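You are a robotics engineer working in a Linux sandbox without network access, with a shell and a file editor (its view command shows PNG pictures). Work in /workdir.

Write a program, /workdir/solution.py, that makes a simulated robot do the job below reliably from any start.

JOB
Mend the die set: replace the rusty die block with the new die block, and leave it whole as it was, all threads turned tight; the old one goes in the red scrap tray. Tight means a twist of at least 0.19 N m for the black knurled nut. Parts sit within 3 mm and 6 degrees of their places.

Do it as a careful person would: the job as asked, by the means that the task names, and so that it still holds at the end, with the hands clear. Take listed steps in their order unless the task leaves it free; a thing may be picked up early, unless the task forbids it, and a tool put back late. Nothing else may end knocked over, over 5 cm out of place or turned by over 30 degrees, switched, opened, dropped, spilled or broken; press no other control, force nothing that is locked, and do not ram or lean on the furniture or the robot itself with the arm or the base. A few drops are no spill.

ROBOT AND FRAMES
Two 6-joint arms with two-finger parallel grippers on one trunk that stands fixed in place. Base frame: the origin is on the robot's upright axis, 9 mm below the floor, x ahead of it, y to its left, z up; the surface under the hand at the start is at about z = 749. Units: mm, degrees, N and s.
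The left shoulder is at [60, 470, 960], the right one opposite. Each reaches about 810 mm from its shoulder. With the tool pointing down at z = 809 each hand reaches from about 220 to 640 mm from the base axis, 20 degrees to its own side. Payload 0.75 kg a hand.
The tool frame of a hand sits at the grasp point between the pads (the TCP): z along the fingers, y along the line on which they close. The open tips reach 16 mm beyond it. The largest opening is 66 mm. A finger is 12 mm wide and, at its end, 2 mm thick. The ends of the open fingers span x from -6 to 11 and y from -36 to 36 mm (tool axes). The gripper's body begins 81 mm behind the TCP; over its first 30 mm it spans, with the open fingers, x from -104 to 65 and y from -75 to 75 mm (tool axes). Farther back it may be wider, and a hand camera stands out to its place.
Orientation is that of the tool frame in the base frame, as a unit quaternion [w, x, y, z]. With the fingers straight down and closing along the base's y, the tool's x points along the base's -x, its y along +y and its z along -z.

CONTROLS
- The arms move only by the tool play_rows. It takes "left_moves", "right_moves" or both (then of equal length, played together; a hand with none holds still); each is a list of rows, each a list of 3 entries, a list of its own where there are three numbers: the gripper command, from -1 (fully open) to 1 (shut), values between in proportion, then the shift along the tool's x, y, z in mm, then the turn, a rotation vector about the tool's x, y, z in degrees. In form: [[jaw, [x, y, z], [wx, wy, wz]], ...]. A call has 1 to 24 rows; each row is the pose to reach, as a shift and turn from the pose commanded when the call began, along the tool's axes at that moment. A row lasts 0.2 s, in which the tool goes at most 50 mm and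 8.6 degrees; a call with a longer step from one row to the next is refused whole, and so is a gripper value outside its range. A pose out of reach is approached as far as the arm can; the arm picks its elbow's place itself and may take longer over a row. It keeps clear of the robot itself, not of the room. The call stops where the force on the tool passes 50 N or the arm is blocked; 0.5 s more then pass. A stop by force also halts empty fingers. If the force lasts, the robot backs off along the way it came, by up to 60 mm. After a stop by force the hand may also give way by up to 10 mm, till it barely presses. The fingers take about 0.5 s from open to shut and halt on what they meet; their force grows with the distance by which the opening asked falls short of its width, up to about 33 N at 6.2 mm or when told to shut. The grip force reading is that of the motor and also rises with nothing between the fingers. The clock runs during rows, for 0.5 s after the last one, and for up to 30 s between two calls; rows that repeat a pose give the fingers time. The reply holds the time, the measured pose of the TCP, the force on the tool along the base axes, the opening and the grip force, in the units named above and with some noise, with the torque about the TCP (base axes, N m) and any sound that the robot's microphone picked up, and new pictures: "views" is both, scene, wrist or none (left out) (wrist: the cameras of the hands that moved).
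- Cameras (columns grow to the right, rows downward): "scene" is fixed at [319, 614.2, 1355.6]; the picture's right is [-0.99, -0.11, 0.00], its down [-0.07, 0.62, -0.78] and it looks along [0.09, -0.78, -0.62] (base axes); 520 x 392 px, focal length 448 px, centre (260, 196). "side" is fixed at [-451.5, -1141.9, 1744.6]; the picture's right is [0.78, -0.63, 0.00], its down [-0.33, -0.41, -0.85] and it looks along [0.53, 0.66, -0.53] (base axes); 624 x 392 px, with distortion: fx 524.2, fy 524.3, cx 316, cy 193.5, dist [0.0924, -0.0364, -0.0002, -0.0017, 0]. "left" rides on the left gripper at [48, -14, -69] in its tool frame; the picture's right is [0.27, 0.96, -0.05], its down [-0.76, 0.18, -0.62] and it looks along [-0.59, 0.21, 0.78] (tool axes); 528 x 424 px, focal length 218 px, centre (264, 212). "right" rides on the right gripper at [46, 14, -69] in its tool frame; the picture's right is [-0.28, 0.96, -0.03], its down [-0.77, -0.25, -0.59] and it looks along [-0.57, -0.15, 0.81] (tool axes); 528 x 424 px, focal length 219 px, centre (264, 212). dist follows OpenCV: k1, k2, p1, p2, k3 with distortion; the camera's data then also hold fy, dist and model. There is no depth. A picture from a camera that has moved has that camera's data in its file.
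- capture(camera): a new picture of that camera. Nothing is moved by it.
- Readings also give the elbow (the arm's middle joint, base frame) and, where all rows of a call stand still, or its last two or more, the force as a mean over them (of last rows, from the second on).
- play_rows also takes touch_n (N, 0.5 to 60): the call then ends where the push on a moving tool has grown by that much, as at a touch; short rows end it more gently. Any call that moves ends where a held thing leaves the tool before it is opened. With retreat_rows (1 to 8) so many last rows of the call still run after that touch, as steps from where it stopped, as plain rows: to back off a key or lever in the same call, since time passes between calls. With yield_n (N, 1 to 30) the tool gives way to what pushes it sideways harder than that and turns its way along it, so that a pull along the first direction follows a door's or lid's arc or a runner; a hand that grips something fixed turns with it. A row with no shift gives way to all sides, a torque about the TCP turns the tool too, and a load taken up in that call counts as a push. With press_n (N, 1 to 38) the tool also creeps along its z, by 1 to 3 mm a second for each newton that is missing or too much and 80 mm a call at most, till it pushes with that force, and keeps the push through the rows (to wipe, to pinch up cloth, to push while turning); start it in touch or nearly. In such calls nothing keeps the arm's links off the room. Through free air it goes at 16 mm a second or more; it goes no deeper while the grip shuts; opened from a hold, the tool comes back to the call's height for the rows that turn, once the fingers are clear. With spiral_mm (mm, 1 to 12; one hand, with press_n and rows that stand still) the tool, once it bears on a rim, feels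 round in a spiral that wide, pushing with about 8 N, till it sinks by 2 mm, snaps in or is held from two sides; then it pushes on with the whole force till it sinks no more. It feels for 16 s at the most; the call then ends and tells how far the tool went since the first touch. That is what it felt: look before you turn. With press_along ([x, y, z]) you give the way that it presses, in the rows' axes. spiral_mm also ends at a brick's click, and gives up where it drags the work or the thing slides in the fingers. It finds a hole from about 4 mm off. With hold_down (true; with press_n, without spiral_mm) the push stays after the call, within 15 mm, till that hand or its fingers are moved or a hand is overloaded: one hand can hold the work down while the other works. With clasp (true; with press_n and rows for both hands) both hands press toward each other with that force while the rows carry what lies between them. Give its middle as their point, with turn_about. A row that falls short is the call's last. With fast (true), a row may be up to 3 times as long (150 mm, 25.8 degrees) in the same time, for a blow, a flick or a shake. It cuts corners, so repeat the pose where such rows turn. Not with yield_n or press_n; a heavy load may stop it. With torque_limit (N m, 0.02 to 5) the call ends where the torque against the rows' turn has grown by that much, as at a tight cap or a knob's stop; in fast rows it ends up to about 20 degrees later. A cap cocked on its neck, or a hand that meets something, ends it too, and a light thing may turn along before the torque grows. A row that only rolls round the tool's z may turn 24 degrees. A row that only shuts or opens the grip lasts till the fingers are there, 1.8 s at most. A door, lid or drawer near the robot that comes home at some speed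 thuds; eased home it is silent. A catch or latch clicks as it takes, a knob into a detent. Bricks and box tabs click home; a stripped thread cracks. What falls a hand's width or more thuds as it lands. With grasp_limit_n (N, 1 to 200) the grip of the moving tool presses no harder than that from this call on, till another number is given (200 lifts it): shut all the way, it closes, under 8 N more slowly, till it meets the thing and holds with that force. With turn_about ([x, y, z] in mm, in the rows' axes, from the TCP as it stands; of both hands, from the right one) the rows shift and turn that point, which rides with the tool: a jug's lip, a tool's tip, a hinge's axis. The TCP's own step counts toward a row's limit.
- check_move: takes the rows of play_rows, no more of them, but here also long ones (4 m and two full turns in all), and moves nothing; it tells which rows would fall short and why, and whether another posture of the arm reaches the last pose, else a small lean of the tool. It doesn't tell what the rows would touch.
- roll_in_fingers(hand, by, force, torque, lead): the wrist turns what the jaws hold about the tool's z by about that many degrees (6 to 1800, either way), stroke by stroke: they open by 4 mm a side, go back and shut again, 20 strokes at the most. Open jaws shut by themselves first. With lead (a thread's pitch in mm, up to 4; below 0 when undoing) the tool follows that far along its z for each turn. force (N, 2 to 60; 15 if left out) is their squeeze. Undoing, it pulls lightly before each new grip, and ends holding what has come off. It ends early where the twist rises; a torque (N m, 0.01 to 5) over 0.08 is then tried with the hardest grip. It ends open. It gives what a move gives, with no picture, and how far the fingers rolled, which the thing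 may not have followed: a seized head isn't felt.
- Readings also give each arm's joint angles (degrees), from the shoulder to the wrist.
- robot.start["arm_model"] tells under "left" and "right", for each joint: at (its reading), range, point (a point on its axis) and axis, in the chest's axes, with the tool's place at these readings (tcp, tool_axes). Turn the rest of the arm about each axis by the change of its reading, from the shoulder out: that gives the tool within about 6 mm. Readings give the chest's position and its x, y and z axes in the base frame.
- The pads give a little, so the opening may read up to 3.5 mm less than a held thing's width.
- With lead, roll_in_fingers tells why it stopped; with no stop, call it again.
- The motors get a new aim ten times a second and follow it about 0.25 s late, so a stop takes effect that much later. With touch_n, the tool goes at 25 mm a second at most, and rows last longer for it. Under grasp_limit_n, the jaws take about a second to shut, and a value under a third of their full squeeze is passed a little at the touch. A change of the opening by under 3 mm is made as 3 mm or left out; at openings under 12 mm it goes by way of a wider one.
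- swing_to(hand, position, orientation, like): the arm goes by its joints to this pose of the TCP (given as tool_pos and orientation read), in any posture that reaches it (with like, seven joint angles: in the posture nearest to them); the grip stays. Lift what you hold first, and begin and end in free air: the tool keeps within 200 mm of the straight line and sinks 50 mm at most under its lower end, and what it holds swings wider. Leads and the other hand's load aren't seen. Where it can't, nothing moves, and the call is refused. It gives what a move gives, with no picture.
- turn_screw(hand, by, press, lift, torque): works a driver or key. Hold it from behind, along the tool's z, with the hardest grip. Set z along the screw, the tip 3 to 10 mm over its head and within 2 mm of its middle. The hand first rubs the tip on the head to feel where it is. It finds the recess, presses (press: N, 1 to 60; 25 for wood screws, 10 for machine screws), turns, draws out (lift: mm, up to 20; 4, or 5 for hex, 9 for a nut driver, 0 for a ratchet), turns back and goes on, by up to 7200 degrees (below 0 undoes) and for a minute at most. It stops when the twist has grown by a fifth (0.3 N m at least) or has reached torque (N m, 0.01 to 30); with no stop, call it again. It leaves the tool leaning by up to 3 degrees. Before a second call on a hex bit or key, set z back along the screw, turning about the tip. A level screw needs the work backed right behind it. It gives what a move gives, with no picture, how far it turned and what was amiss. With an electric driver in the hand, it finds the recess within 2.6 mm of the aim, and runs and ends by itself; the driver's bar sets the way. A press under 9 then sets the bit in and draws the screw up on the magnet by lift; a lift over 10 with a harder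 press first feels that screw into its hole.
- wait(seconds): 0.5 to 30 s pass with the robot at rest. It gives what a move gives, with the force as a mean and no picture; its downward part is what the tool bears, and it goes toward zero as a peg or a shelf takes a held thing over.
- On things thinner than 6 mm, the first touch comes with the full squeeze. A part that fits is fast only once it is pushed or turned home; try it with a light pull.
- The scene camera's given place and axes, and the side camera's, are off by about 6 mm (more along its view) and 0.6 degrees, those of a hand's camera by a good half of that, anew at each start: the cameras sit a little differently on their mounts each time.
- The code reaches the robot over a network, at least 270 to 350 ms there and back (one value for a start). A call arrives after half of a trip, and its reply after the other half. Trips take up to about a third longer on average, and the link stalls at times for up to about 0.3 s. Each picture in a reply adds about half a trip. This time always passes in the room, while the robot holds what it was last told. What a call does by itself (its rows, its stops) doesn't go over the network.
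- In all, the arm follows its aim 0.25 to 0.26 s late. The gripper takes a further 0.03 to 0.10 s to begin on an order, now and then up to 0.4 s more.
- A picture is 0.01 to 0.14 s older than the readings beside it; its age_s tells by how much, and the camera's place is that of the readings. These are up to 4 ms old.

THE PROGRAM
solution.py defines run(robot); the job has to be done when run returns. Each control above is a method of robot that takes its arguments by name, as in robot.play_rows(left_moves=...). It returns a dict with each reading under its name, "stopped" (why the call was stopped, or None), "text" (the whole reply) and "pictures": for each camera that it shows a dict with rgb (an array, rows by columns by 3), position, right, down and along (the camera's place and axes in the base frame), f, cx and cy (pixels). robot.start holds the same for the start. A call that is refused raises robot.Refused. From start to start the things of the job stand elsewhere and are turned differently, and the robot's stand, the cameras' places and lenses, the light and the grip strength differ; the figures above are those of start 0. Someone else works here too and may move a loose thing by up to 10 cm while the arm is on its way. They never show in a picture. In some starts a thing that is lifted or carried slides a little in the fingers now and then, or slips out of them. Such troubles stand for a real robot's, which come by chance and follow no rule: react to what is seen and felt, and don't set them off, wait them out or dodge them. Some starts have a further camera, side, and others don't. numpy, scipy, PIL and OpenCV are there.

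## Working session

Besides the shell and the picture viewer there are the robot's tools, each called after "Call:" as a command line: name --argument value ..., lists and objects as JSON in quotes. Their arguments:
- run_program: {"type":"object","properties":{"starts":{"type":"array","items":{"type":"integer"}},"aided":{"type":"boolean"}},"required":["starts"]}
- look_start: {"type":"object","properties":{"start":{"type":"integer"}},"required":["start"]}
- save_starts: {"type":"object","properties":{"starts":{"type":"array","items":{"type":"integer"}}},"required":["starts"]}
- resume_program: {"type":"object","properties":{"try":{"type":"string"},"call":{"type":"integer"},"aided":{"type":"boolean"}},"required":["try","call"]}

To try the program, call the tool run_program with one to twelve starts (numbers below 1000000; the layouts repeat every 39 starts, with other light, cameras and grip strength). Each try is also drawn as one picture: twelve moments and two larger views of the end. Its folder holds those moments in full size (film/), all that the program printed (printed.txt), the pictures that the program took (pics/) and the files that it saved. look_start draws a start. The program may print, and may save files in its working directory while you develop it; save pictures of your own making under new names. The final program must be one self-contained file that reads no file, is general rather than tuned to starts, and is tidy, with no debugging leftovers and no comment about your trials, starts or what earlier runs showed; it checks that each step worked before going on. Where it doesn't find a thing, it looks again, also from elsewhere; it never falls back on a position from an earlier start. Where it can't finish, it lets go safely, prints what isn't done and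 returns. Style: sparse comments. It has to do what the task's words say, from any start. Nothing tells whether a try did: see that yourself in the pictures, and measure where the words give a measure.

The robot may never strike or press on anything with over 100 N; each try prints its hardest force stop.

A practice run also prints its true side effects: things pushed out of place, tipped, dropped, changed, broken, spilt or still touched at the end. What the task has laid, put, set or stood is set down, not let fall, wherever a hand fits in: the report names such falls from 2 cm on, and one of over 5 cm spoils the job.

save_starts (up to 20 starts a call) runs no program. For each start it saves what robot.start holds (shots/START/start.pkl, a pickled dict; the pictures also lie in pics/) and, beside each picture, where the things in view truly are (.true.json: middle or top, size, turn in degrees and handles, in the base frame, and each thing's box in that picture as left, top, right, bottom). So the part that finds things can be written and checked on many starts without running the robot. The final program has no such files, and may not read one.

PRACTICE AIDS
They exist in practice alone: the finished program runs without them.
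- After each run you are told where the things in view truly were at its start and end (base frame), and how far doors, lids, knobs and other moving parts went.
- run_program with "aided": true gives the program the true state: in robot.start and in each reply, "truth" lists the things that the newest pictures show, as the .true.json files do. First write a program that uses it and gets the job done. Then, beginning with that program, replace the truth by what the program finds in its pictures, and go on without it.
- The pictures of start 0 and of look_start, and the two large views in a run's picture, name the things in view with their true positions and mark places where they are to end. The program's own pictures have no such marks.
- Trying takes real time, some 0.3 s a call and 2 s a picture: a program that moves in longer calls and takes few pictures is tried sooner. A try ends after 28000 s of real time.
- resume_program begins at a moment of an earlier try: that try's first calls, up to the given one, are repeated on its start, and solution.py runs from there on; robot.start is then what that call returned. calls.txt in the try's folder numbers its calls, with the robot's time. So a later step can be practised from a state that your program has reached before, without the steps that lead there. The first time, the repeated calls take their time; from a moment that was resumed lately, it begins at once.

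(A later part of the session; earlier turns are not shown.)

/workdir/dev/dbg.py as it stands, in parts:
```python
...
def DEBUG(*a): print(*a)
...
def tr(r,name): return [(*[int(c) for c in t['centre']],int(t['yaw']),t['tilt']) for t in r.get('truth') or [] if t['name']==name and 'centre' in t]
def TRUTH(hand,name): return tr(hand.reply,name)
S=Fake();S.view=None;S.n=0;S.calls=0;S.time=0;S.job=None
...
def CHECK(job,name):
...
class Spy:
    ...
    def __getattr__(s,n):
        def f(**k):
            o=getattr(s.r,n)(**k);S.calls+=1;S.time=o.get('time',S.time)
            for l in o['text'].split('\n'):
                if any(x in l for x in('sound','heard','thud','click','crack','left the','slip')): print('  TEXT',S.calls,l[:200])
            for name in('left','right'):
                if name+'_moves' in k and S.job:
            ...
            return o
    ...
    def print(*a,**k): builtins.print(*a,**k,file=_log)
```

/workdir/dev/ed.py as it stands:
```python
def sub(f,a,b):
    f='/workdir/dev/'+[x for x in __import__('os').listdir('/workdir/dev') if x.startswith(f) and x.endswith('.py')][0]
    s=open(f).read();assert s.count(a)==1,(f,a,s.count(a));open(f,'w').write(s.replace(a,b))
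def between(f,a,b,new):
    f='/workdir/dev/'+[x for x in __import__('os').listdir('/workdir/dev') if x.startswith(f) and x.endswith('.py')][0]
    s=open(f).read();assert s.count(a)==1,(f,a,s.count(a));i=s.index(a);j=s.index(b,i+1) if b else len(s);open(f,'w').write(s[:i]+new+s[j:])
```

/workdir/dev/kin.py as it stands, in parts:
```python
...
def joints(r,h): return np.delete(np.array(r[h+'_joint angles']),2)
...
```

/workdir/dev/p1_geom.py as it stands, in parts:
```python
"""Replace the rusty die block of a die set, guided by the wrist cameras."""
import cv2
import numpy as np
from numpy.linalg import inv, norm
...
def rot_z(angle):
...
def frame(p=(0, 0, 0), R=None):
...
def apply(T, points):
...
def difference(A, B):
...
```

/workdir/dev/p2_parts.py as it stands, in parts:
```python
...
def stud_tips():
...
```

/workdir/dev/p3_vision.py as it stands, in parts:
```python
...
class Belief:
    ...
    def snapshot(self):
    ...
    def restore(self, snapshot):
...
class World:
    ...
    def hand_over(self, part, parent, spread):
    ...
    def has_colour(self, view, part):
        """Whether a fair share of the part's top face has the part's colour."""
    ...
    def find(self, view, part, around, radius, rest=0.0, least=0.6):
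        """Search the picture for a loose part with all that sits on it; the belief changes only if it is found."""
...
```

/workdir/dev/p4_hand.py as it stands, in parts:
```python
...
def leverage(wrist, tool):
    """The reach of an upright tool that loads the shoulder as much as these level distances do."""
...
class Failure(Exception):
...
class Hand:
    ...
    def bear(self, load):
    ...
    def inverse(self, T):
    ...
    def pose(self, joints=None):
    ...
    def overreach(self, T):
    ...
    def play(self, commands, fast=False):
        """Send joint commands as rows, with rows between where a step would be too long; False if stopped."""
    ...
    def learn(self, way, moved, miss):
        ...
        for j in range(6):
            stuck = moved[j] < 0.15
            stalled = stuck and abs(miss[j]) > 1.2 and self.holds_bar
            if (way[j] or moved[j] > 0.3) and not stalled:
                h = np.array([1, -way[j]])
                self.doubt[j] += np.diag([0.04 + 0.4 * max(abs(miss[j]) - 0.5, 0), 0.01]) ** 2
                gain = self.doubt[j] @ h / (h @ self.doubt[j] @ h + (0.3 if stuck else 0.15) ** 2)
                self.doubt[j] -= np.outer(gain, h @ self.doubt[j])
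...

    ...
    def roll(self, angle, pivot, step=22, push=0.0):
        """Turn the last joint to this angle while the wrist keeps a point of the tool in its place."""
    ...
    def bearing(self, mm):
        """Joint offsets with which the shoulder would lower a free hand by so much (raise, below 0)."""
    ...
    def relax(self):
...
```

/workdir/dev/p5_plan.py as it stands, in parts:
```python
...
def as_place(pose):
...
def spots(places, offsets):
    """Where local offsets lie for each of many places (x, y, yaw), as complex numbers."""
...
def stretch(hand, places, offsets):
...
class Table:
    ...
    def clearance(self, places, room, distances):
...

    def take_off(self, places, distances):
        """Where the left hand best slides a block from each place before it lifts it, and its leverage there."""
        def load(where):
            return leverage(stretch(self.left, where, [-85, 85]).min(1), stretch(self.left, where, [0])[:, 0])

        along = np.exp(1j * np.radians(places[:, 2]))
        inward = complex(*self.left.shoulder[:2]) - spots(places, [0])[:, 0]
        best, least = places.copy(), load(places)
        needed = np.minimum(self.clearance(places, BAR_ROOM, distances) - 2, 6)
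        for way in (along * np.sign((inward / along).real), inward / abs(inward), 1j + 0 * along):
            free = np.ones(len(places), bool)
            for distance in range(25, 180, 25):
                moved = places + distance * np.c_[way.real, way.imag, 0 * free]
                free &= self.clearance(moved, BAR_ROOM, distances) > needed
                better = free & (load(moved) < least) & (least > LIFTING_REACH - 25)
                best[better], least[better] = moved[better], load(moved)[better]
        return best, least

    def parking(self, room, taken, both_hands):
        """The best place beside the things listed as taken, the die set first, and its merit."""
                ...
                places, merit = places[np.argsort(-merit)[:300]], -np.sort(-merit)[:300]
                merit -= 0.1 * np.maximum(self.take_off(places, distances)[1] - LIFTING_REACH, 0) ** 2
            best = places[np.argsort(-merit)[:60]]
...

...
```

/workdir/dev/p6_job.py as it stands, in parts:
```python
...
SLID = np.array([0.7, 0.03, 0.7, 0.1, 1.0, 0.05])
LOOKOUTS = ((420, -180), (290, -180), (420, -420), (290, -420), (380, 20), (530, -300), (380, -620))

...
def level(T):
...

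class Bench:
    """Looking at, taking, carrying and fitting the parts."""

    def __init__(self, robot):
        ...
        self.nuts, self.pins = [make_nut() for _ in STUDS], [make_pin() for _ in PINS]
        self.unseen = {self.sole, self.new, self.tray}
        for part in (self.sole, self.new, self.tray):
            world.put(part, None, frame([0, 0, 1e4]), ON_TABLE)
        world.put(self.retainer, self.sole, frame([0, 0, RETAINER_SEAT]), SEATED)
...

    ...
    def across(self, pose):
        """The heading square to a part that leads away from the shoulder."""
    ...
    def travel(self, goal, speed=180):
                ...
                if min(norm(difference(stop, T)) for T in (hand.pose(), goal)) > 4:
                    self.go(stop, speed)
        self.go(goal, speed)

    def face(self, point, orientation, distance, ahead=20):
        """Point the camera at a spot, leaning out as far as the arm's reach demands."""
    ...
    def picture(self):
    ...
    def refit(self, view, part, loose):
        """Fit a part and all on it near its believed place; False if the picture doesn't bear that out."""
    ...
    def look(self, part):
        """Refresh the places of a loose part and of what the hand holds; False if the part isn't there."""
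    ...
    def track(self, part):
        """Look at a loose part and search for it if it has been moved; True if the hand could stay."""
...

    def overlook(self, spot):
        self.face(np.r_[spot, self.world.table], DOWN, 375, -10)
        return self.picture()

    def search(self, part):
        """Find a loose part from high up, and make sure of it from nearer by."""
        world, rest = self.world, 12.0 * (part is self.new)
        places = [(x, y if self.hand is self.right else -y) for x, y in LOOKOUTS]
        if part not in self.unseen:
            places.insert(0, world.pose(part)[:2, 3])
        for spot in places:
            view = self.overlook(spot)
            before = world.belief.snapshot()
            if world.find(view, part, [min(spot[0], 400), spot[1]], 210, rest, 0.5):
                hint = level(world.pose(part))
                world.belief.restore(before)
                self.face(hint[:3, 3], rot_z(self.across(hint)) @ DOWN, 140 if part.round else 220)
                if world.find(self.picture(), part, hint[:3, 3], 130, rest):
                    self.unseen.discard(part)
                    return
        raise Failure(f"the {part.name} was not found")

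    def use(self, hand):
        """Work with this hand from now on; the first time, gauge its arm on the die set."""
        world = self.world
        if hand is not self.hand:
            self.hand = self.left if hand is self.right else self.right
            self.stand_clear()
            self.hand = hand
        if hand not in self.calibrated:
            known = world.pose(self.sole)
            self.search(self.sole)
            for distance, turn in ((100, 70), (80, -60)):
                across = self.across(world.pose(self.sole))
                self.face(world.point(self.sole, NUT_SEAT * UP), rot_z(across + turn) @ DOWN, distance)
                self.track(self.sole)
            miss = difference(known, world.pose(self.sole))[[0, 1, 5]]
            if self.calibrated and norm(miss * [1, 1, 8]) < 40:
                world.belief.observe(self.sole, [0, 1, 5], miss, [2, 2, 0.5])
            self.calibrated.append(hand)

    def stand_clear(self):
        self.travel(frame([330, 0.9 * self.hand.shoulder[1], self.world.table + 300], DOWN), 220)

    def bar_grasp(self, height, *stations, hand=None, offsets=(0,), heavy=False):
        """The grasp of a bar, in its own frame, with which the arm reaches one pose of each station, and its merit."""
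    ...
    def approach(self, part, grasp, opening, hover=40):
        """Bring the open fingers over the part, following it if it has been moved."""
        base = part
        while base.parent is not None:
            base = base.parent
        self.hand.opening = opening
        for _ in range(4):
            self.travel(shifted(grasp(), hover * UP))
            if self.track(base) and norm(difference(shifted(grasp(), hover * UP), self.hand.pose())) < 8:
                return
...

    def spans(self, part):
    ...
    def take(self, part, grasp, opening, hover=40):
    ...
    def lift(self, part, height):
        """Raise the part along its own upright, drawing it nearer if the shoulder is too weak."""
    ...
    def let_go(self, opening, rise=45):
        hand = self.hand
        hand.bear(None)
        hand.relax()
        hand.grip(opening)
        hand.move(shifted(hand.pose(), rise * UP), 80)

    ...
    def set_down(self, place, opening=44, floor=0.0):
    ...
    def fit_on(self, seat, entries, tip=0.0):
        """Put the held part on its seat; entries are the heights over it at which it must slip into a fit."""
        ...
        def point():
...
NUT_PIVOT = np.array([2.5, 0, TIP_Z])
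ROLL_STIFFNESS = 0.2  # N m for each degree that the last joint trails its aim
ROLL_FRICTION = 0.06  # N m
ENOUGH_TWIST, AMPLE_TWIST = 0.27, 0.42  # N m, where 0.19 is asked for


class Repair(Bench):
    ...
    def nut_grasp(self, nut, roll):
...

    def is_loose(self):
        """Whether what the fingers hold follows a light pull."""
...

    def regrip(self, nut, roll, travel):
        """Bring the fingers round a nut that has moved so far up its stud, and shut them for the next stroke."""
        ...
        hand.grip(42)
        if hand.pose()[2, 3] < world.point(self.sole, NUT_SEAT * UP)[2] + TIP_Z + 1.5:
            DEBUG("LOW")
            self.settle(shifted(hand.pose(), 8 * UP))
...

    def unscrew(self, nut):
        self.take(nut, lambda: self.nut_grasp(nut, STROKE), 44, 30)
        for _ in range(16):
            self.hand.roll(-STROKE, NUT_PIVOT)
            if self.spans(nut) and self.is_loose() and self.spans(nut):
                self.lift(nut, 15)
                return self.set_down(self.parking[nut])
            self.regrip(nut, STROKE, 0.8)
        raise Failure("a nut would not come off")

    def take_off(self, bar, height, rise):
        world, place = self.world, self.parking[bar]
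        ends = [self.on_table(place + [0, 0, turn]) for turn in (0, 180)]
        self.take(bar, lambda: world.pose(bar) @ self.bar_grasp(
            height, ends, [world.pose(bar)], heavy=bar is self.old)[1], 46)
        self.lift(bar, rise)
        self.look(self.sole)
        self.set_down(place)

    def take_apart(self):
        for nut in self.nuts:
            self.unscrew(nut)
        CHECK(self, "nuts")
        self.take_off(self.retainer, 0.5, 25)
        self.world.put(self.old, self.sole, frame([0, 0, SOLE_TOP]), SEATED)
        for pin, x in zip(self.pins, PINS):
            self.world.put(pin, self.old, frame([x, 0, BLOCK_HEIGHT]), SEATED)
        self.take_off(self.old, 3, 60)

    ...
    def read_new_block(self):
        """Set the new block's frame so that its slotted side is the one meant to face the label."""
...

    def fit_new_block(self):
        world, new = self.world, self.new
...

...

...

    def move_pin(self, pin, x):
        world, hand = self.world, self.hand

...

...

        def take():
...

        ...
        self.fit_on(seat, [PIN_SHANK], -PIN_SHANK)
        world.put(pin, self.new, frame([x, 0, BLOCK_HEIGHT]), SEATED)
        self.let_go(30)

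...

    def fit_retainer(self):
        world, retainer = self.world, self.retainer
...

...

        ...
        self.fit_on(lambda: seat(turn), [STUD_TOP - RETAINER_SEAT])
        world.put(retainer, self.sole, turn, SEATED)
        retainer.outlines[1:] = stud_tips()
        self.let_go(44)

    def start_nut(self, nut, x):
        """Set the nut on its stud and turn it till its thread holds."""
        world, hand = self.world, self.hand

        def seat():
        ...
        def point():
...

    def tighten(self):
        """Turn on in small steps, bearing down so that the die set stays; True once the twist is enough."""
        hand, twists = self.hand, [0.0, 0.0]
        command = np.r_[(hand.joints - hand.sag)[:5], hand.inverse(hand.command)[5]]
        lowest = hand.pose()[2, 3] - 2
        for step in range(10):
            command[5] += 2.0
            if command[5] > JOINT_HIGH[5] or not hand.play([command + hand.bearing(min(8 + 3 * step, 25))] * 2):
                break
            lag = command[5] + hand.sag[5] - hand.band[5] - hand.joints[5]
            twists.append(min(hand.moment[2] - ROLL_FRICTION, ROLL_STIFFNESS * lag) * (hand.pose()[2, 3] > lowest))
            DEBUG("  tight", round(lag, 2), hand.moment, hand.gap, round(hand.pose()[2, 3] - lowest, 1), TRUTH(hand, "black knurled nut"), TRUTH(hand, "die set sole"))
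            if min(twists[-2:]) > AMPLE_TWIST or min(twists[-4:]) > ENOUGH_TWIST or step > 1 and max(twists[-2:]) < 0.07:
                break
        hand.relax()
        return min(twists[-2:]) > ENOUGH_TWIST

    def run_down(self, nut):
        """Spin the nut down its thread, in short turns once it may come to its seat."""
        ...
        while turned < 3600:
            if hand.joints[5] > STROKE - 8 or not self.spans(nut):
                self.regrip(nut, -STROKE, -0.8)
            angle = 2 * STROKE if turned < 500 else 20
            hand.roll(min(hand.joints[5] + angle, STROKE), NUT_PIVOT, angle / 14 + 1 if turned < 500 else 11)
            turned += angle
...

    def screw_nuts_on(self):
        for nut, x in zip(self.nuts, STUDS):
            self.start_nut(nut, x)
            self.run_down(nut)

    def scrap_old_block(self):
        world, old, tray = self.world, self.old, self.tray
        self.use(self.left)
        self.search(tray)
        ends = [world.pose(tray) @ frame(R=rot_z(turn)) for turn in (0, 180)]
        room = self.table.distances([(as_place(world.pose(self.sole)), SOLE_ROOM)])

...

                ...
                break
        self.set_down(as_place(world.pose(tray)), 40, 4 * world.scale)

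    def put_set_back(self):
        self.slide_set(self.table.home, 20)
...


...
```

View /tmp/m.png

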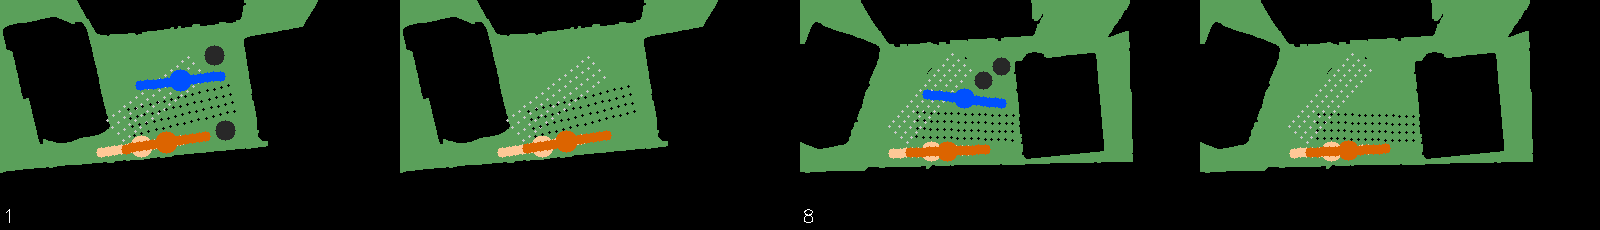

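```bash
cd /workdir/dev && python3 - <<'E'
from ed import *
between('p5','''    def take_off(self''','''    def parking(self''','''    def take_off(self, places, distances):
        """Where the left hand best slides a block from each place before it lifts it, and the cost of that."""
        along = np.exp(1j * np.radians(places[:, 2]))
        inward = complex(*self.left.shoulder[:2]) - spots(places, [0])[:, 0]
        along, inward = along * np.sign((inward / along).real), inward / abs(inward)
        best, least = places.copy(), np.full(len(places), np.inf)
        wanted = np.minimum(self.clearance(places, BAR_ROOM, distances), 8)
        for way in (along, inward, (along + inward) / 2, 1j + 0 * along):
            lack = 0
            for distance in range(0, 180, 20):
                moved = places + distance * np.c_[way.real, way.imag, 0 * wanted]
                lack = np.maximum(lack, wanted - self.clearance(moved, BAR_ROOM, distances))
                reach = leverage(stretch(self.left, moved, [-85, 85]).min(1), stretch(self.left, moved, [0])[:, 0])
                cost = 0.07 * np.maximum(reach - LIFTING_REACH + 15, 0) ** 2 + 8 * lack + 0.05 * distance
                best[cost < least] = moved[cost < least]
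                least = np.minimum(least, cost)
        return best, least

''')
sub('p5',"merit -= 0.1 * np.maximum(self.take_off(places, distances)[1] - LIFTING_REACH, 0) ** 2","merit -= self.take_off(places, distances)[1]")
sub('p4','''            stuck = moved[j] < 0.15
            stalled = stuck and abs(miss[j]) > 1.2 and self.holds_bar
''','''            stalled = way[j] * SHOULDER[j] < 0 and self.holds_bar and self.overreach(self.pose()) > 15
''')
sub('p4',"(0.3 if stuck else 0.15)","(0.25 if moved[j] < 0.1 else 0.15)")
sub('p6',"                    self.go(stop, speed)\n","                    self.go(stop, 55 if hand.holds_bar and stop is start else speed)\n")
sub('p6','''ROLL_STIFFNESS = 0.2  # N m for each degree that the last joint trails its aim
ROLL_FRICTION = 0.06  # N m
ENOUGH_TWIST, AMPLE_TWIST = 0.27, 0.42  # N m, where 0.19 is asked for
''','''ROLL_FRICTION = 0.06  # N m of the torque reading that the wrist's own friction makes up
ENOUGH_TWIST, AMPLE_TWIST = 0.27, 0.36  # N m, where 0.19 is asked for
''')
between('p6','''    def tighten(self''','''    def run_down''','''    def tighten(self):
        """Turn on in small steps, bearing down more and more so that the die set stays; True once it is tight."""
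        hand, twists = self.hand, [0.0, 0.0]
        command = np.r_[(hand.joints - hand.sag)[:5], hand.inverse(hand.command)[5]]
        for step in range(6):
            command[5] += 5.0
            if command[5] > JOINT_HIGH[5] or not hand.play([command + hand.bearing(4 + 4 * step)]) or self.rubs(0.8):
                break
            twists.append(hand.moment[2] - ROLL_FRICTION)
            DEBUG("  tight", hand.moment, hand.gap, TRUTH(hand, "black knurled nut"), TRUTH(hand, "die set sole"))
            if min(twists[-2:]) > AMPLE_TWIST or min(twists[-3:]) > ENOUGH_TWIST:
                return True
            if twists[-1] < 0.07:
                break
        hand.relax()
        return False

''')
sub('p6','''        if hand.pose()[2, 3] < world.point(self.sole, NUT_SEAT * UP)[2] + TIP_Z + 1.5:
''','''        if self.rubs(1.5):
''')
sub('p6','''    def is_loose(self):''','''    def rubs(self, margin):
        """Whether the fingertips are down on the retainer, or within this margin of it."""
        return self.hand.pose()[2, 3] - TIP_Z < self.world.point(self.sole, NUT_SEAT * UP)[2] + margin

    def is_loose(self):''')
sub('p6',"if hand.joints[5] > STROKE - 8 or not self.spans(nut):","if hand.joints[5] > STROKE - 8 or not self.spans(nut) or self.rubs(1.2):")
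sub('p6',"NUT_PIVOT, angle / 14 + 1 if turned < 500 else 11)","NUT_PIVOT, min(angle / 1.9, 22))")

# ---- search, checks and recovery
between('p6','''    def search(self''','''    def use(self''','''    def search(self, part):
        """Find a loose part from high up, and make sure of it from nearer by."""
        world, known = self.world, self.world.pose(part)
        rest = 12.0 * (part in self.lying_anyhow and not part.round)
        stations = [((x, y if self.hand is self.right else -y), 230 if part.round else 375) for x, y in LOOKOUTS]
        if self.searches[part]:
            stations.insert(0, (known[:2, 3], 150 if part.round else 375))
        for spot, height in stations:
            view = self.overlook(spot, height)
            before = world.belief.snapshot()
            if world.find(view, part, [min(spot[0], 400), spot[1]], 210, rest, 0.5):
                hint = level(world.pose(part))
                world.belief.restore(before)
                self.face(hint[:3, 3], rot_z(self.across(hint)) @ DOWN, 80 if part.round else 220)
                if world.find(self.picture(), part, hint[:3, 3], 40 if part.round else 130, rest):
                    if part is not self.sole and world.pose(part)[:3, 0] @ known[:3, 0] < 0:
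                        part.origin = part.origin @ frame(R=rot_z(180))
                    self.searches[part] += 1
                    DEBUG("FOUND", part.name, difference(world.pose(part), known), TRUTH(self.hand, part.name))
                    return
        raise Failure(f"the {part.name} was not found")

    def sits(self, part, parent, origin):
        """Whether the pictures show the part on this seat; if so, that is where it is taken to be."""
        world, base = self.world, root(parent)
        world.put(part, None, NOWHERE, ON_TABLE)
        for turn in (None, 0, 60):
            if turn is not None:
                self.face(world.point(parent, origin[:3, 3]), rot_z(self.across(world.pose(base)) + turn) @ DOWN, 75)
            if self.track(base):
                before = world.belief.snapshot()
                world.put(part, parent, origin, ON_STUD if part in self.nuts else SEATED)
                match = world.fit(self.views[-1], [part])[part]
                DEBUG("SITS", part.name, turn, match.good, match.seen, world.has_colour(self.views[-1], part), world.belief[part])
                if match.good > 0.5 * match.seen + 3 and world.has_colour(self.views[-1], part):
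                    return True
                world.belief.restore(before)
                world.put(part, None, NOWHERE, ON_TABLE)
        return False

    def persist(self, part, action, seat=None):
        """Do an action on a part till it has worked, finding the part again if it gets away."""
        world, source = self.world, (part.parent, part.origin)
        for _ in range(4):
            try:
                action()
                if seat is None:
                    return
            except Dropped as trouble:
                print(trouble)
                DEBUG("DROPPED", S.calls, self.hand.pose()[:3, 3])
                world.hand_over(part, None, ON_TABLE)
                self.let_go(FULL_GAP)
            last = level(world.pose(part))
            if seat and self.sits(part, *seat):
                return
            if source[0] is None or not self.sits(part, *source):
                world.put(part, None, frame([*last[:2, 3], 0], last), ON_TABLE)
                self.searches[part] += 1
                self.lying_anyhow.add(part)
                self.search(part)
        raise Failure(f"the {part.name} kept getting away")

''')
sub('p6','''    def overlook(self, spot):
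        self.face(np.r_[spot, self.world.table], DOWN, 375, -10)''','''    def overlook(self, spot, height=375):
        self.face(np.r_[spot, self.world.table], DOWN, height, -10)''')
sub('p6',"        self.unseen = {self.sole, self.new, self.tray}\n        for part in (self.sole, self.new, self.tray):\n            world.put(part, None, frame([0, 0, 1e4]), ON_TABLE)","        self.searches, self.lying_anyhow = Counter(), {self.new}\n        for part in (self.sole, self.new, self.tray):\n            world.put(part, None, NOWHERE, ON_TABLE)")
sub('p6',"        if self.searches[part]:\n","        if part.origin is not NOWHERE:\n")
sub('p6',"                self.searches[part] += 1\n                self.lying_anyhow","                self.lying_anyhow")
sub('p6',"LOOKOUTS = (","NOWHERE = frame([0, 0, 1e4])\nLOOKOUTS = (")
sub('p6','''class Bench:''','''def root(part):
    return root(part.parent) if isinstance(part.parent, Part) else part


class Bench:''')
sub('p6','''        base = part
        while base.parent is not None:
            base = base.parent
''','')
sub('p6',"if self.track(base) and norm(","if self.track(root(part)) and norm(")
sub('p1','import cv2\n','from collections import Counter\n\nimport cv2\n')
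between('p6','''    def unscrew(self''','''    def take_off(self''','''    def unscrew(self, nut):
        self.take(nut, lambda: self.nut_grasp(nut, STROKE), 44, 30)
        for _ in range(16):
            self.hand.roll(-STROKE, NUT_PIVOT)
            if self.spans(nut) and self.is_loose() and self.spans(nut):
                return
            self.regrip(nut, STROKE, 0.8)
        raise Failure("a nut would not come off")

    def park_nut(self, nut):
        if nut.parent is self.sole:
            self.unscrew(nut)
        else:
            self.take(nut, lambda: self.nut_grasp(nut, 0), 44)
        self.lift(nut, 15)
        self.set_down(self.parking[nut])

''')
sub('p6',"            self.unscrew(nut)\n        CHECK","            self.persist(nut, lambda: self.park_nut(nut))\n        CHECK")
sub('p6',"self.take_off(self.retainer, 0.5, 25)","self.persist(self.retainer, lambda: self.take_off(self.retainer, 1.0, 25))")
sub('p6',"self.take_off(self.old, 3, 60)","self.persist(self.old, lambda: self.take_off(self.old, 3, 60))")
between('p6','''    def fit_new_block(self''','''    def move_pin(self''','''    def mount_new_block(self):
        world, new = self.world, self.new

        def seat():
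            return world.seat(self.sole, 0, SOLE_TOP)

        for _ in range(3):
            self.read_new_block()
            searches = self.searches[new]
            self.take(new, lambda: world.pose(new) @ self.bar_grasp(3.5, [world.pose(new)], [seat()], heavy=True)[1], 40)
            if self.searches[new] == searches:
                self.lift(new, 30)
                self.fit_on(seat, [STUD_TOP - SOLE_TOP, RETAINER_SEAT - SOLE_TOP])
                return self.let_go(40, 60)
            self.let_go(40)
        raise Failure("the new die block would not stay in its place")

    def fit_new_block(self):
        self.persist(self.new, self.mount_new_block, (self.sole, frame([0, 0, SOLE_TOP])))

''')
sub('p6',"        world.put(pin, self.new, frame([x, 0, BLOCK_HEIGHT]), SEATED)\n","")
sub('p6',"        for pin, x in zip(self.pins, PINS):\n            self.move_pin(pin, x * same_way)","        for pin, x in zip(self.pins, same_way * np.array(PINS)):\n            self.persist(pin, lambda: self.move_pin(pin, x), (self.new, frame([x, 0, BLOCK_HEIGHT])))")
sub('p6',"    def fit_retainer(self):","    def mount_retainer(self):")
sub('p6','''        world.put(retainer, self.sole, turn, SEATED)
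        retainer.outlines[1:] = stud_tips()
        self.let_go(44)
''','''        self.let_go(44)

    def fit_retainer(self):
        self.persist(self.retainer, self.mount_retainer, (self.sole, frame([0, 0, RETAINER_SEAT])))
        self.retainer.outlines[1:] = stud_tips()
''')
sub('p6','''        hand.bear(None)
        hand.relax()
''','''        if hand.load is not None and hand.load.parent is hand:
            self.world.hand_over(hand.load, None, ON_TABLE)
        hand.bear(None)
        hand.relax()
''')
sub('p6',"                world.hand_over(part, None, ON_TABLE)\n                self.let_go(FULL_GAP)","                self.let_go(FULL_GAP)")
sub('p6','''            self.start_nut(nut, x)
            self.run_down(nut)
''','''            self.persist(nut, lambda: self.start_nut(nut, x))
            self.run_down(nut)
            if not self.sits(nut, self.sole, frame([x, 0, NUT_SEAT])):
                raise Failure("a nut is fast but was not seen down on the retainer")
''')
between('p6','''    def scrap_old_block(self''','''        ends = [world.pose(tray)''','''    def carry_to_tray(self):
        world, old, tray = self.world, self.old, self.tray
''')
sub('p6','''    def put_set_back''','''    def scrap_old_block(self):
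        self.use(self.left)
        self.search(self.tray)
        self.persist(self.old, self.carry_to_tray)

    def put_set_back''')
sub('p6','''        ends = [world.pose(tray) @''','''        if self.in_tray():
            return
        ends = [world.pose(tray) @''')
sub('p6','''    def carry_to_tray(self):''','''    def in_tray(self):
        ends = apply(inv(self.world.pose(self.tray)), self.world.point(self.old, [[-118, 0, 0], [118, 0, 0]]))
        return (abs(ends) < self.world.scale * np.array([146, 58, 16])).all()

    def carry_to_tray(self):''')
sub('p6','''        self.set_down(as_place(world.pose(tray)), 40, 4 * world.scale)
''','''        self.set_down(as_place(world.pose(tray)), 40, 4 * world.scale)
        DEBUG("TRAY", self.look(tray), self.refit(self.views[-1], old, PUSHED), self.in_tray())
''')
E
sed -i "s/def TRUTH(hand,name): return tr(hand.reply,name)/def TRUTH(hand,name): return tr(S.reply,{'nut':'black knurled nut','die set':'die set sole','retainer':'blue retainer','scrap tray':'red scrap tray'}.get(name,name))/; s/o=getattr(s.r,n)(\*\*k);S.calls+=1/o=S.reply=getattr(s.r,n)(**k);S.calls+=1/" dbg.py; python3 t_plan.py | cut -c1-170; python3 t_map.py new ../runs/022_start*
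```

```text
0 [-69. -42. -40.] [[527. 434.]] [(-61, 18), (-25, 17), (-21, 18), (-64, 20)] 2.0 lever [[480.]] (array([[384.36,  37.04, 159.04]]), array([34.54]))
5 [0. 0. 0.] [[486. 494.]] [(-27, 19), (-17, 18), (-31, 18), (-31, 18)] 2.1 lever [[487.]] (array([[374.05,  47.07, -40.1 ]]), array([5.]))
7 [-71. -64.  -6.] [[535. 431.]] [(-22, 19), (-16, 19), (-28, 19), (-29, 20)] 2.0 lever [[482.]] (array([[317.6 ,  23.93,  78.93]]), array([3.02]))
8 [ -81. -109.  -52.] [[543. 457.]] [(-29, 17), (-16, 18), (-30, 18), (-64, 12)] 2.1 lever [[499.]] (array([[297.91,   7.39,  87.19]]), array([2.]))
12 [-118.  -10.   -1.] [[541. 463.]] [(-44, 14), (-17, 18), (-30, 18), (-46, 15)] 2.1 lever [[501.]] (array([[282.48,   3.87, -79.6 ]]), array([1.]))
14 [-59. -91. -14.] [[549. 443.]] [(-19, 18), (-16, 18), (-29, 19), (-31, 19)] 2.2 lever [[496.]] (array([[ 274.29,    4.5 , -107.14]]), array([1.]))
20 [0. 0. 0.] [[547. 448.]] [(-22, 20), (-31, 19), (-36, 18), (-53, 16)] 2.1 lever [[497.]] (array([[361.62,  49.45,  92.63]]), array([5.]))
26 [-22. -17.   3.] [[493. 470.]] [(-26, 19), (-16, 18), (-26, 19), (-28, 19)] 2.1 lever [[479.]] (array([[377.41,  46.81, 123.45]]), array([6.03]))
27 [-16. -20.  -0.] [[541. 442.]] [(-161, -5), (-17, 18), (-31, 19), (-44, 18)] 2.2 lever [[491.]] (array([[330.37,  31.26, -85.77]]), array([9.73]))
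30 [ -23. -164.  -14.] [[481. 486.]] [(-90, 21), (-36, 16), (-23, 19), (-24, 18)] 2.1 lever [[481.]] (array([[384.69,  20.1 , 137.26]]), array([68.31]))
/022_start1 k1.08 [-40. -77. -27.] lever [491.] clear [62, 11, 18, 18, 18] left [19.] slide 120.0
/022_start8 k1.01 [ -84. -113.  -19.] lever [494.] clear [12, 18, 18, 19, 19] left [6.] slide 120.0
```

```bash
cd /workdir && cat solution.py && wc -l dev/p*.py dev/dbg.py && cat dev/p4_hand.py && ls runs | tail -5
```

```text
import sys; sys.path.insert(0,'/workdir/dev')
def run(robot):
    import dbg; dbg.dev_run(robot)
  142 dev/p1_geom.py
   92 dev/p2_parts.py
  401 dev/p3_vision.py
  236 dev/p4_hand.py
  151 dev/p5_plan.py
  716 dev/p6_job.py
   17 dev/plan_draw.py
   58 dev/dbg.py
 1813 total
# ---------------------------------------------------------------- the arms

UPPER_ARM = np.array([59.55, 0.0, 300.0])
FOREARM, WRIST_TO_TCP, FULL_GAP = 300.0, 199.8, 66.0
JOINT_LOW = np.array([-170, -100, 16, -100, 8, -166])
JOINT_HIGH = np.array([170, 66.5, 172, 100, 120, 166])
SHOULDER, WRIST = np.eye(6)[1], np.array([0, 0, 0, 1, 1, 1])
SLACK = np.array([0.6, 0.6, 0.8, 0.25, 0.25, 0.15])
OWN_SAG = np.array([0.0, 0.45, 0.0, 0.0, 0.1, 0.0])
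LIFTING_REACH = 495.0  # not far beyond it the shoulder is too weak to raise a die block


def leverage(wrist, tool):
    """The reach of an upright tool that loads the shoulder as much as these level distances do."""
    return 0.57 * wrist + 0.43 * tool


class Failure(Exception):
    pass


class Dropped(Failure):
    pass


class Hand:
    """One arm. Poses are true ones; joint angles are those read, mirrored for the left arm."""

    def __init__(self, robot, name, world):
        self.robot, self.name, self.world = robot, name, world
        start = robot.start
        self.shoulder = np.array(start["arm_model"][name]["point"][1]) + np.round(start["chest position"])
        self.errors = [(name, "offsets"), (name, "slack")]
        world.belief.reset(self.errors[0], [1.3, 0.9, 1.0, 3.0, 1.5, 2.5])
        world.belief.reset(self.errors[1], SLACK)
        self.read(start)
        self.command = self.forward(self.joints)
        self.opening = FULL_GAP
        self.load = None
        self.seen_from = self.joints
        # A moving joint comes to rest at command + sag - band * direction.
        self.sag = OWN_SAG.copy()
        self.band = np.array([0.18, 1.15, 0.5, 0.12, 0.3, 0.27])
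        self.doubt = np.tile(np.diag([0.3, 0.15]) ** 2, (6, 1, 1))
        self.cast = np.ones(3)
        self.given_mount = inv(self.command) @ View(start["pictures"][name], self).given
        self.mount, self.mount_fits = self.given_mount, []
        self.cast = self.view(start["pictures"][name]).cast()

    @property
    def holds_bar(self):
        return self.load is not None and not self.load.round

    def bear(self, load):
        self.load = load
        self.sag = OWN_SAG + np.array([0, 0.075, 0.035, 0, 0, 0]) * (load.size[2] if self.holds_bar else 0)
        self.doubt[1:5, 0, 0] += [0.2, 0.1, 0.04, 0.08] if self.holds_bar else 0.02

    def forward(self, q):
        upper = rot_z(q[0]) @ rot_y(q[1])
        fore = upper @ rot_y(q[2])
        tool = fore @ rot_z(q[3]) @ rot_y(q[4]) @ rot_z(q[5])
        return frame(self.shoulder + upper @ UPPER_ARM + FOREARM * fore[:, 2] + WRIST_TO_TCP * tool[:, 2], tool)

    def inverse(self, T):
        wrist = T[:3, 3] - WRIST_TO_TCP * T[:3, 2] - self.shoulder
        upper, crook = norm(UPPER_ARM), np.arctan2(UPPER_ARM[0], UPPER_ARM[2])
        bend = np.arccos(np.clip((wrist @ wrist - upper ** 2 - FOREARM ** 2) / (2 * upper * FOREARM), -1, 1))
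        lean = np.arctan2(norm(wrist[:2]), wrist[2]) - np.arctan2(FOREARM * np.sin(bend), upper + FOREARM * np.cos(bend))
        arm = [heading(wrist), np.degrees(lean - crook), np.degrees(bend + crook)]
        R = (rot_z(arm[0]) @ rot_y(arm[1] + arm[2])).T @ T[:3, :3]
        return np.array(arm + [heading(R[:, 2]), np.degrees(np.arccos(np.clip(R[2, 2], -1, 1))),
                               heading([-R[2, 0], R[2, 1]])])

    def pose(self, joints=None):
        belief = self.world.belief
        q = self.joints if joints is None else joints
        return nudge(self.forward(q + belief[self.errors[0]]), belief[self.errors[1]])

    def solve(self, T):
        belief = self.world.belief
        return self.inverse(nudge(T, -belief[self.errors[1]])) - belief[self.errors[0]]

    def margin(self, T):
        """Degrees left to the nearest joint limit at this pose; the elbow is to stay well bent."""
        q = self.solve(T)
        return min((q - JOINT_LOW).min(), (JOINT_HIGH - q).min(), (q[2] - 38) / 2)

    def overreach(self, T):
        reaches = norm((apply(T, [-WRIST_TO_TCP * UP, 0 * UP]) - self.shoulder)[:, :2], axis=1)
        return max(leverage(*reaches) - LIFTING_REACH, 0)

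    def read(self, reply):
        w, x, y, z = reply[self.name + "_orientation"]
        self.joints = self.inverse(frame(reply[self.name + "_tool_pos"], Rotation.from_quat([x, y, z, w]).as_matrix()))
        self.gap = reply[self.name + "_finger_gap"]
        self.force = np.array(reply[self.name + "_ft_force"])
        self.moment = np.array(reply[self.name + "_moment"])
        self.reply = reply

    def view(self, picture=None):
        view = View(picture or self.robot.capture(camera=self.name)["pictures"][self.name], self)
        view.joints = self.joints = self.inverse(view.given @ inv(self.given_mount))
        view.gap = self.gap
        if self.gap > FULL_GAP - 2 and len(self.mount_fits) < 8:
            error, share = fit_mount(view, self.given_mount)
            if share > 0.6:
                self.mount_fits.append(error)
                self.mount = nudge(self.given_mount, np.median(self.mount_fits, 0))
        view.mask_fingers(self.mount)
        return self.attend(view)

    def attend(self, view):
        """Forget as much of the arm's slack as its posture has changed since the last picture used."""
        keep = np.exp(-0.02 - norm((view.joints - self.seen_from) * [1, 1, 1, 1, 1, 0.3]) / 40)
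        self.world.belief.loosen(self.errors[1], SLACK * np.sqrt(1 - keep ** 2), keep)
        self.seen_from = view.joints
        return view

    def play(self, commands, fast=False):
        """Send joint commands as rows, with rows between where a step would be too long; False if stopped."""
        poses, last = [], self.command
        for q in commands:
            goal = self.forward(q)
            d = difference(goal, last)
            count = int(max(norm(d[:3]) / 48, norm(d[3:]) / (25 if fast else 8.3))) + 1
            poses += [nudge(last, d * (i + 1) / count) for i in range(count)]
            last = goal
        jaw = float(np.clip(1 - 2 * self.opening / FULL_GAP, -1, 1))
        for first in range(0, len(poses), 24):
            steps = [inv(self.command) @ T for T in poses[first:first + 24]]
            rows = [[jaw, T[:3, 3].round(4).tolist(), rotvec(T).round(5).tolist()] for T in steps]
            self.read(self.robot.play_rows(**{self.name + "_moves": rows}, fast=fast))
            self.command = poses[first + len(steps) - 1]
            if self.reply["stopped"]:
                self.command = self.forward(self.joints - OWN_SAG)
                self.bear(self.load)
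                self.doubt[:, 0, 0] += 0.5
                DEBUG("STOP", S.calls, self.reply["stopped"][:90], self.force, self.moment)
            if self.load is not None and self.gap < 0.4 * self.load.size[1]:
                raise Dropped(f"the {self.load.name} slipped out of the fingers")
            if self.reply["stopped"]:
                return False
        return True

    def follow(self, path, rest=1, push=0.0, learn=True, fast=False):
        """Lead the joints along a path, ahead of it by what friction holds back."""
        before, at, way, commands = self.joints, self.joints, np.zeros(6), []
        for q in np.clip(path, JOINT_LOW, JOINT_HIGH):
            moving = abs(q - at) > 0.04
            way = np.where(moving, np.sign(q - at), way)
            at = np.where(moving, q, at)
            commands.append(at + way * self.band - self.sag + push)
        done = self.play(commands + commands[-1:] * rest, fast)
        if done and learn:
            self.learn(way, abs(self.joints - before), self.joints - at)
        return done

    def learn(self, way, moved, miss):
        """Improve sag and band by how the joints missed their aims; a free hand's excess sag is a mistaken command."""
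        self.doubt[:, 0, 0] += (norm(moved[:3]) / (70 if self.holds_bar else 200)) ** 2
        for j in range(6):
            stalled = way[j] * SHOULDER[j] < 0 and self.holds_bar and self.overreach(self.pose()) > 15
            if (way[j] or moved[j] > 0.3) and not stalled:
                h = np.array([1, -way[j]])
                self.doubt[j] += np.diag([0.04 + 0.4 * max(abs(miss[j]) - 0.5, 0), 0.01]) ** 2
                gain = self.doubt[j] @ h / (h @ self.doubt[j] @ h + (0.25 if moved[j] < 0.1 else 0.15) ** 2)
                self.doubt[j] -= np.outer(gain, h @ self.doubt[j])
                self.sag[j] += gain[0] * miss[j]
                self.band[j] += gain[1] * miss[j]
        if not self.holds_bar:
            self.command = self.forward(self.inverse(self.command) + self.sag - OWN_SAG)
            self.sag = OWN_SAG.copy()

    def line(self, goal, speed):
        """Joint angles along a straight way; a bar in the fingers stays level as it swivels."""
        start, change = self.pose(), self.solve(goal) - self.joints
        way, turn = goal[:3, 3] - start[:3, 3], goal[:3, :3] @ start[:3, :3].T
        swivel = change[0] - change[5]
        swivel += wrap(heading([turn[0, 0] + turn[1, 1], turn[1, 0] - turn[0, 1]]) - swivel)
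        lean = rotvec(rot_z(-swivel) @ turn)
        count = int(max(norm(way) / (0.2 * speed), abs(change[3:]).max() / 8)) + 1
        path = []
        for t in np.arange(1, count + 1) / count:
            even = self.joints + t * change
            turned = rot_z(t * swivel) @ rot(t * lean) @ start[:3, :3] if self.holds_bar else self.pose(even)
            path.append(even + wrap(self.solve(frame(start[:3, 3] + t * way, turned)) - even))
        return path

    def move(self, goal, speed=150, learn=True):
        return self.follow(self.line(goal, speed), learn=learn)

    def correction(self, goal, point):
        """Changes of the shoulder and wrist joints that bring a point of the tool to its place at the goal."""
        tip = frame(point)
        here = self.pose() @ tip
        J = np.stack([difference(self.pose(self.joints + 0.01 * e) @ tip, here) / 0.01 for e in np.eye(6)], 1)
        rows, columns, change = [0, 1, 2, 5], [1, 3, 4, 5], np.zeros(6)
        change[columns] = np.linalg.solve(J[np.ix_(rows, columns)], difference(goal @ tip, here)[rows])
        return change

    def aim(self, goal, point=TIP_Z * UP, tolerance=0.09):
        """Set the wrist, which sticks least, so that the shoulder alone would take the point to the goal."""
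        for _ in range(5):
            change = self.correction(goal, point) * WRIST
            if (abs(change[3:]) < tolerance * np.array([1, 1, 2.5])).all():
                break
            self.follow([self.joints + change])

    def roll(self, angle, pivot, step=22, push=0.0):
        """Turn the last joint to this angle while the wrist keeps a point of the tool in its place."""
        def offset(q):
            return (apply(self.forward(q), pivot) - apply(self.forward(self.joints), pivot))[:2]

        J = np.stack([offset(self.joints + 0.01 * e) / 0.01 for e in np.eye(6)[3:5]], 1)
        path = np.linspace(self.joints, np.r_[self.joints[:5], angle], int(abs(angle - self.joints[5]) / step) + 2)[1:]
        for q in path:
            q[3:5] -= np.linalg.solve(J, offset(q))
        return self.follow(path, rest=0, push=push, learn=self.opening > 0, fast=True)

    def bearing(self, mm):
        """Joint offsets with which the shoulder would lower a free hand by so much (raise, below 0)."""
        lever = norm(self.pose()[:2, 3] - self.shoulder[:2])
        return SHOULDER * (np.degrees(mm / lever) + np.sign(mm) * self.band[1])

    def relax(self):
        self.follow([self.joints], rest=0, learn=False)

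    def grip(self, opening):
        self.opening = opening
        for _ in range(3):
            if self.play([self.inverse(self.command)] * 3) and self.gap > opening - 4:
                return
        raise Failure("the fingers do not move as told")


019_start1
020_start1
021_start1
022_start1
022_start8
```

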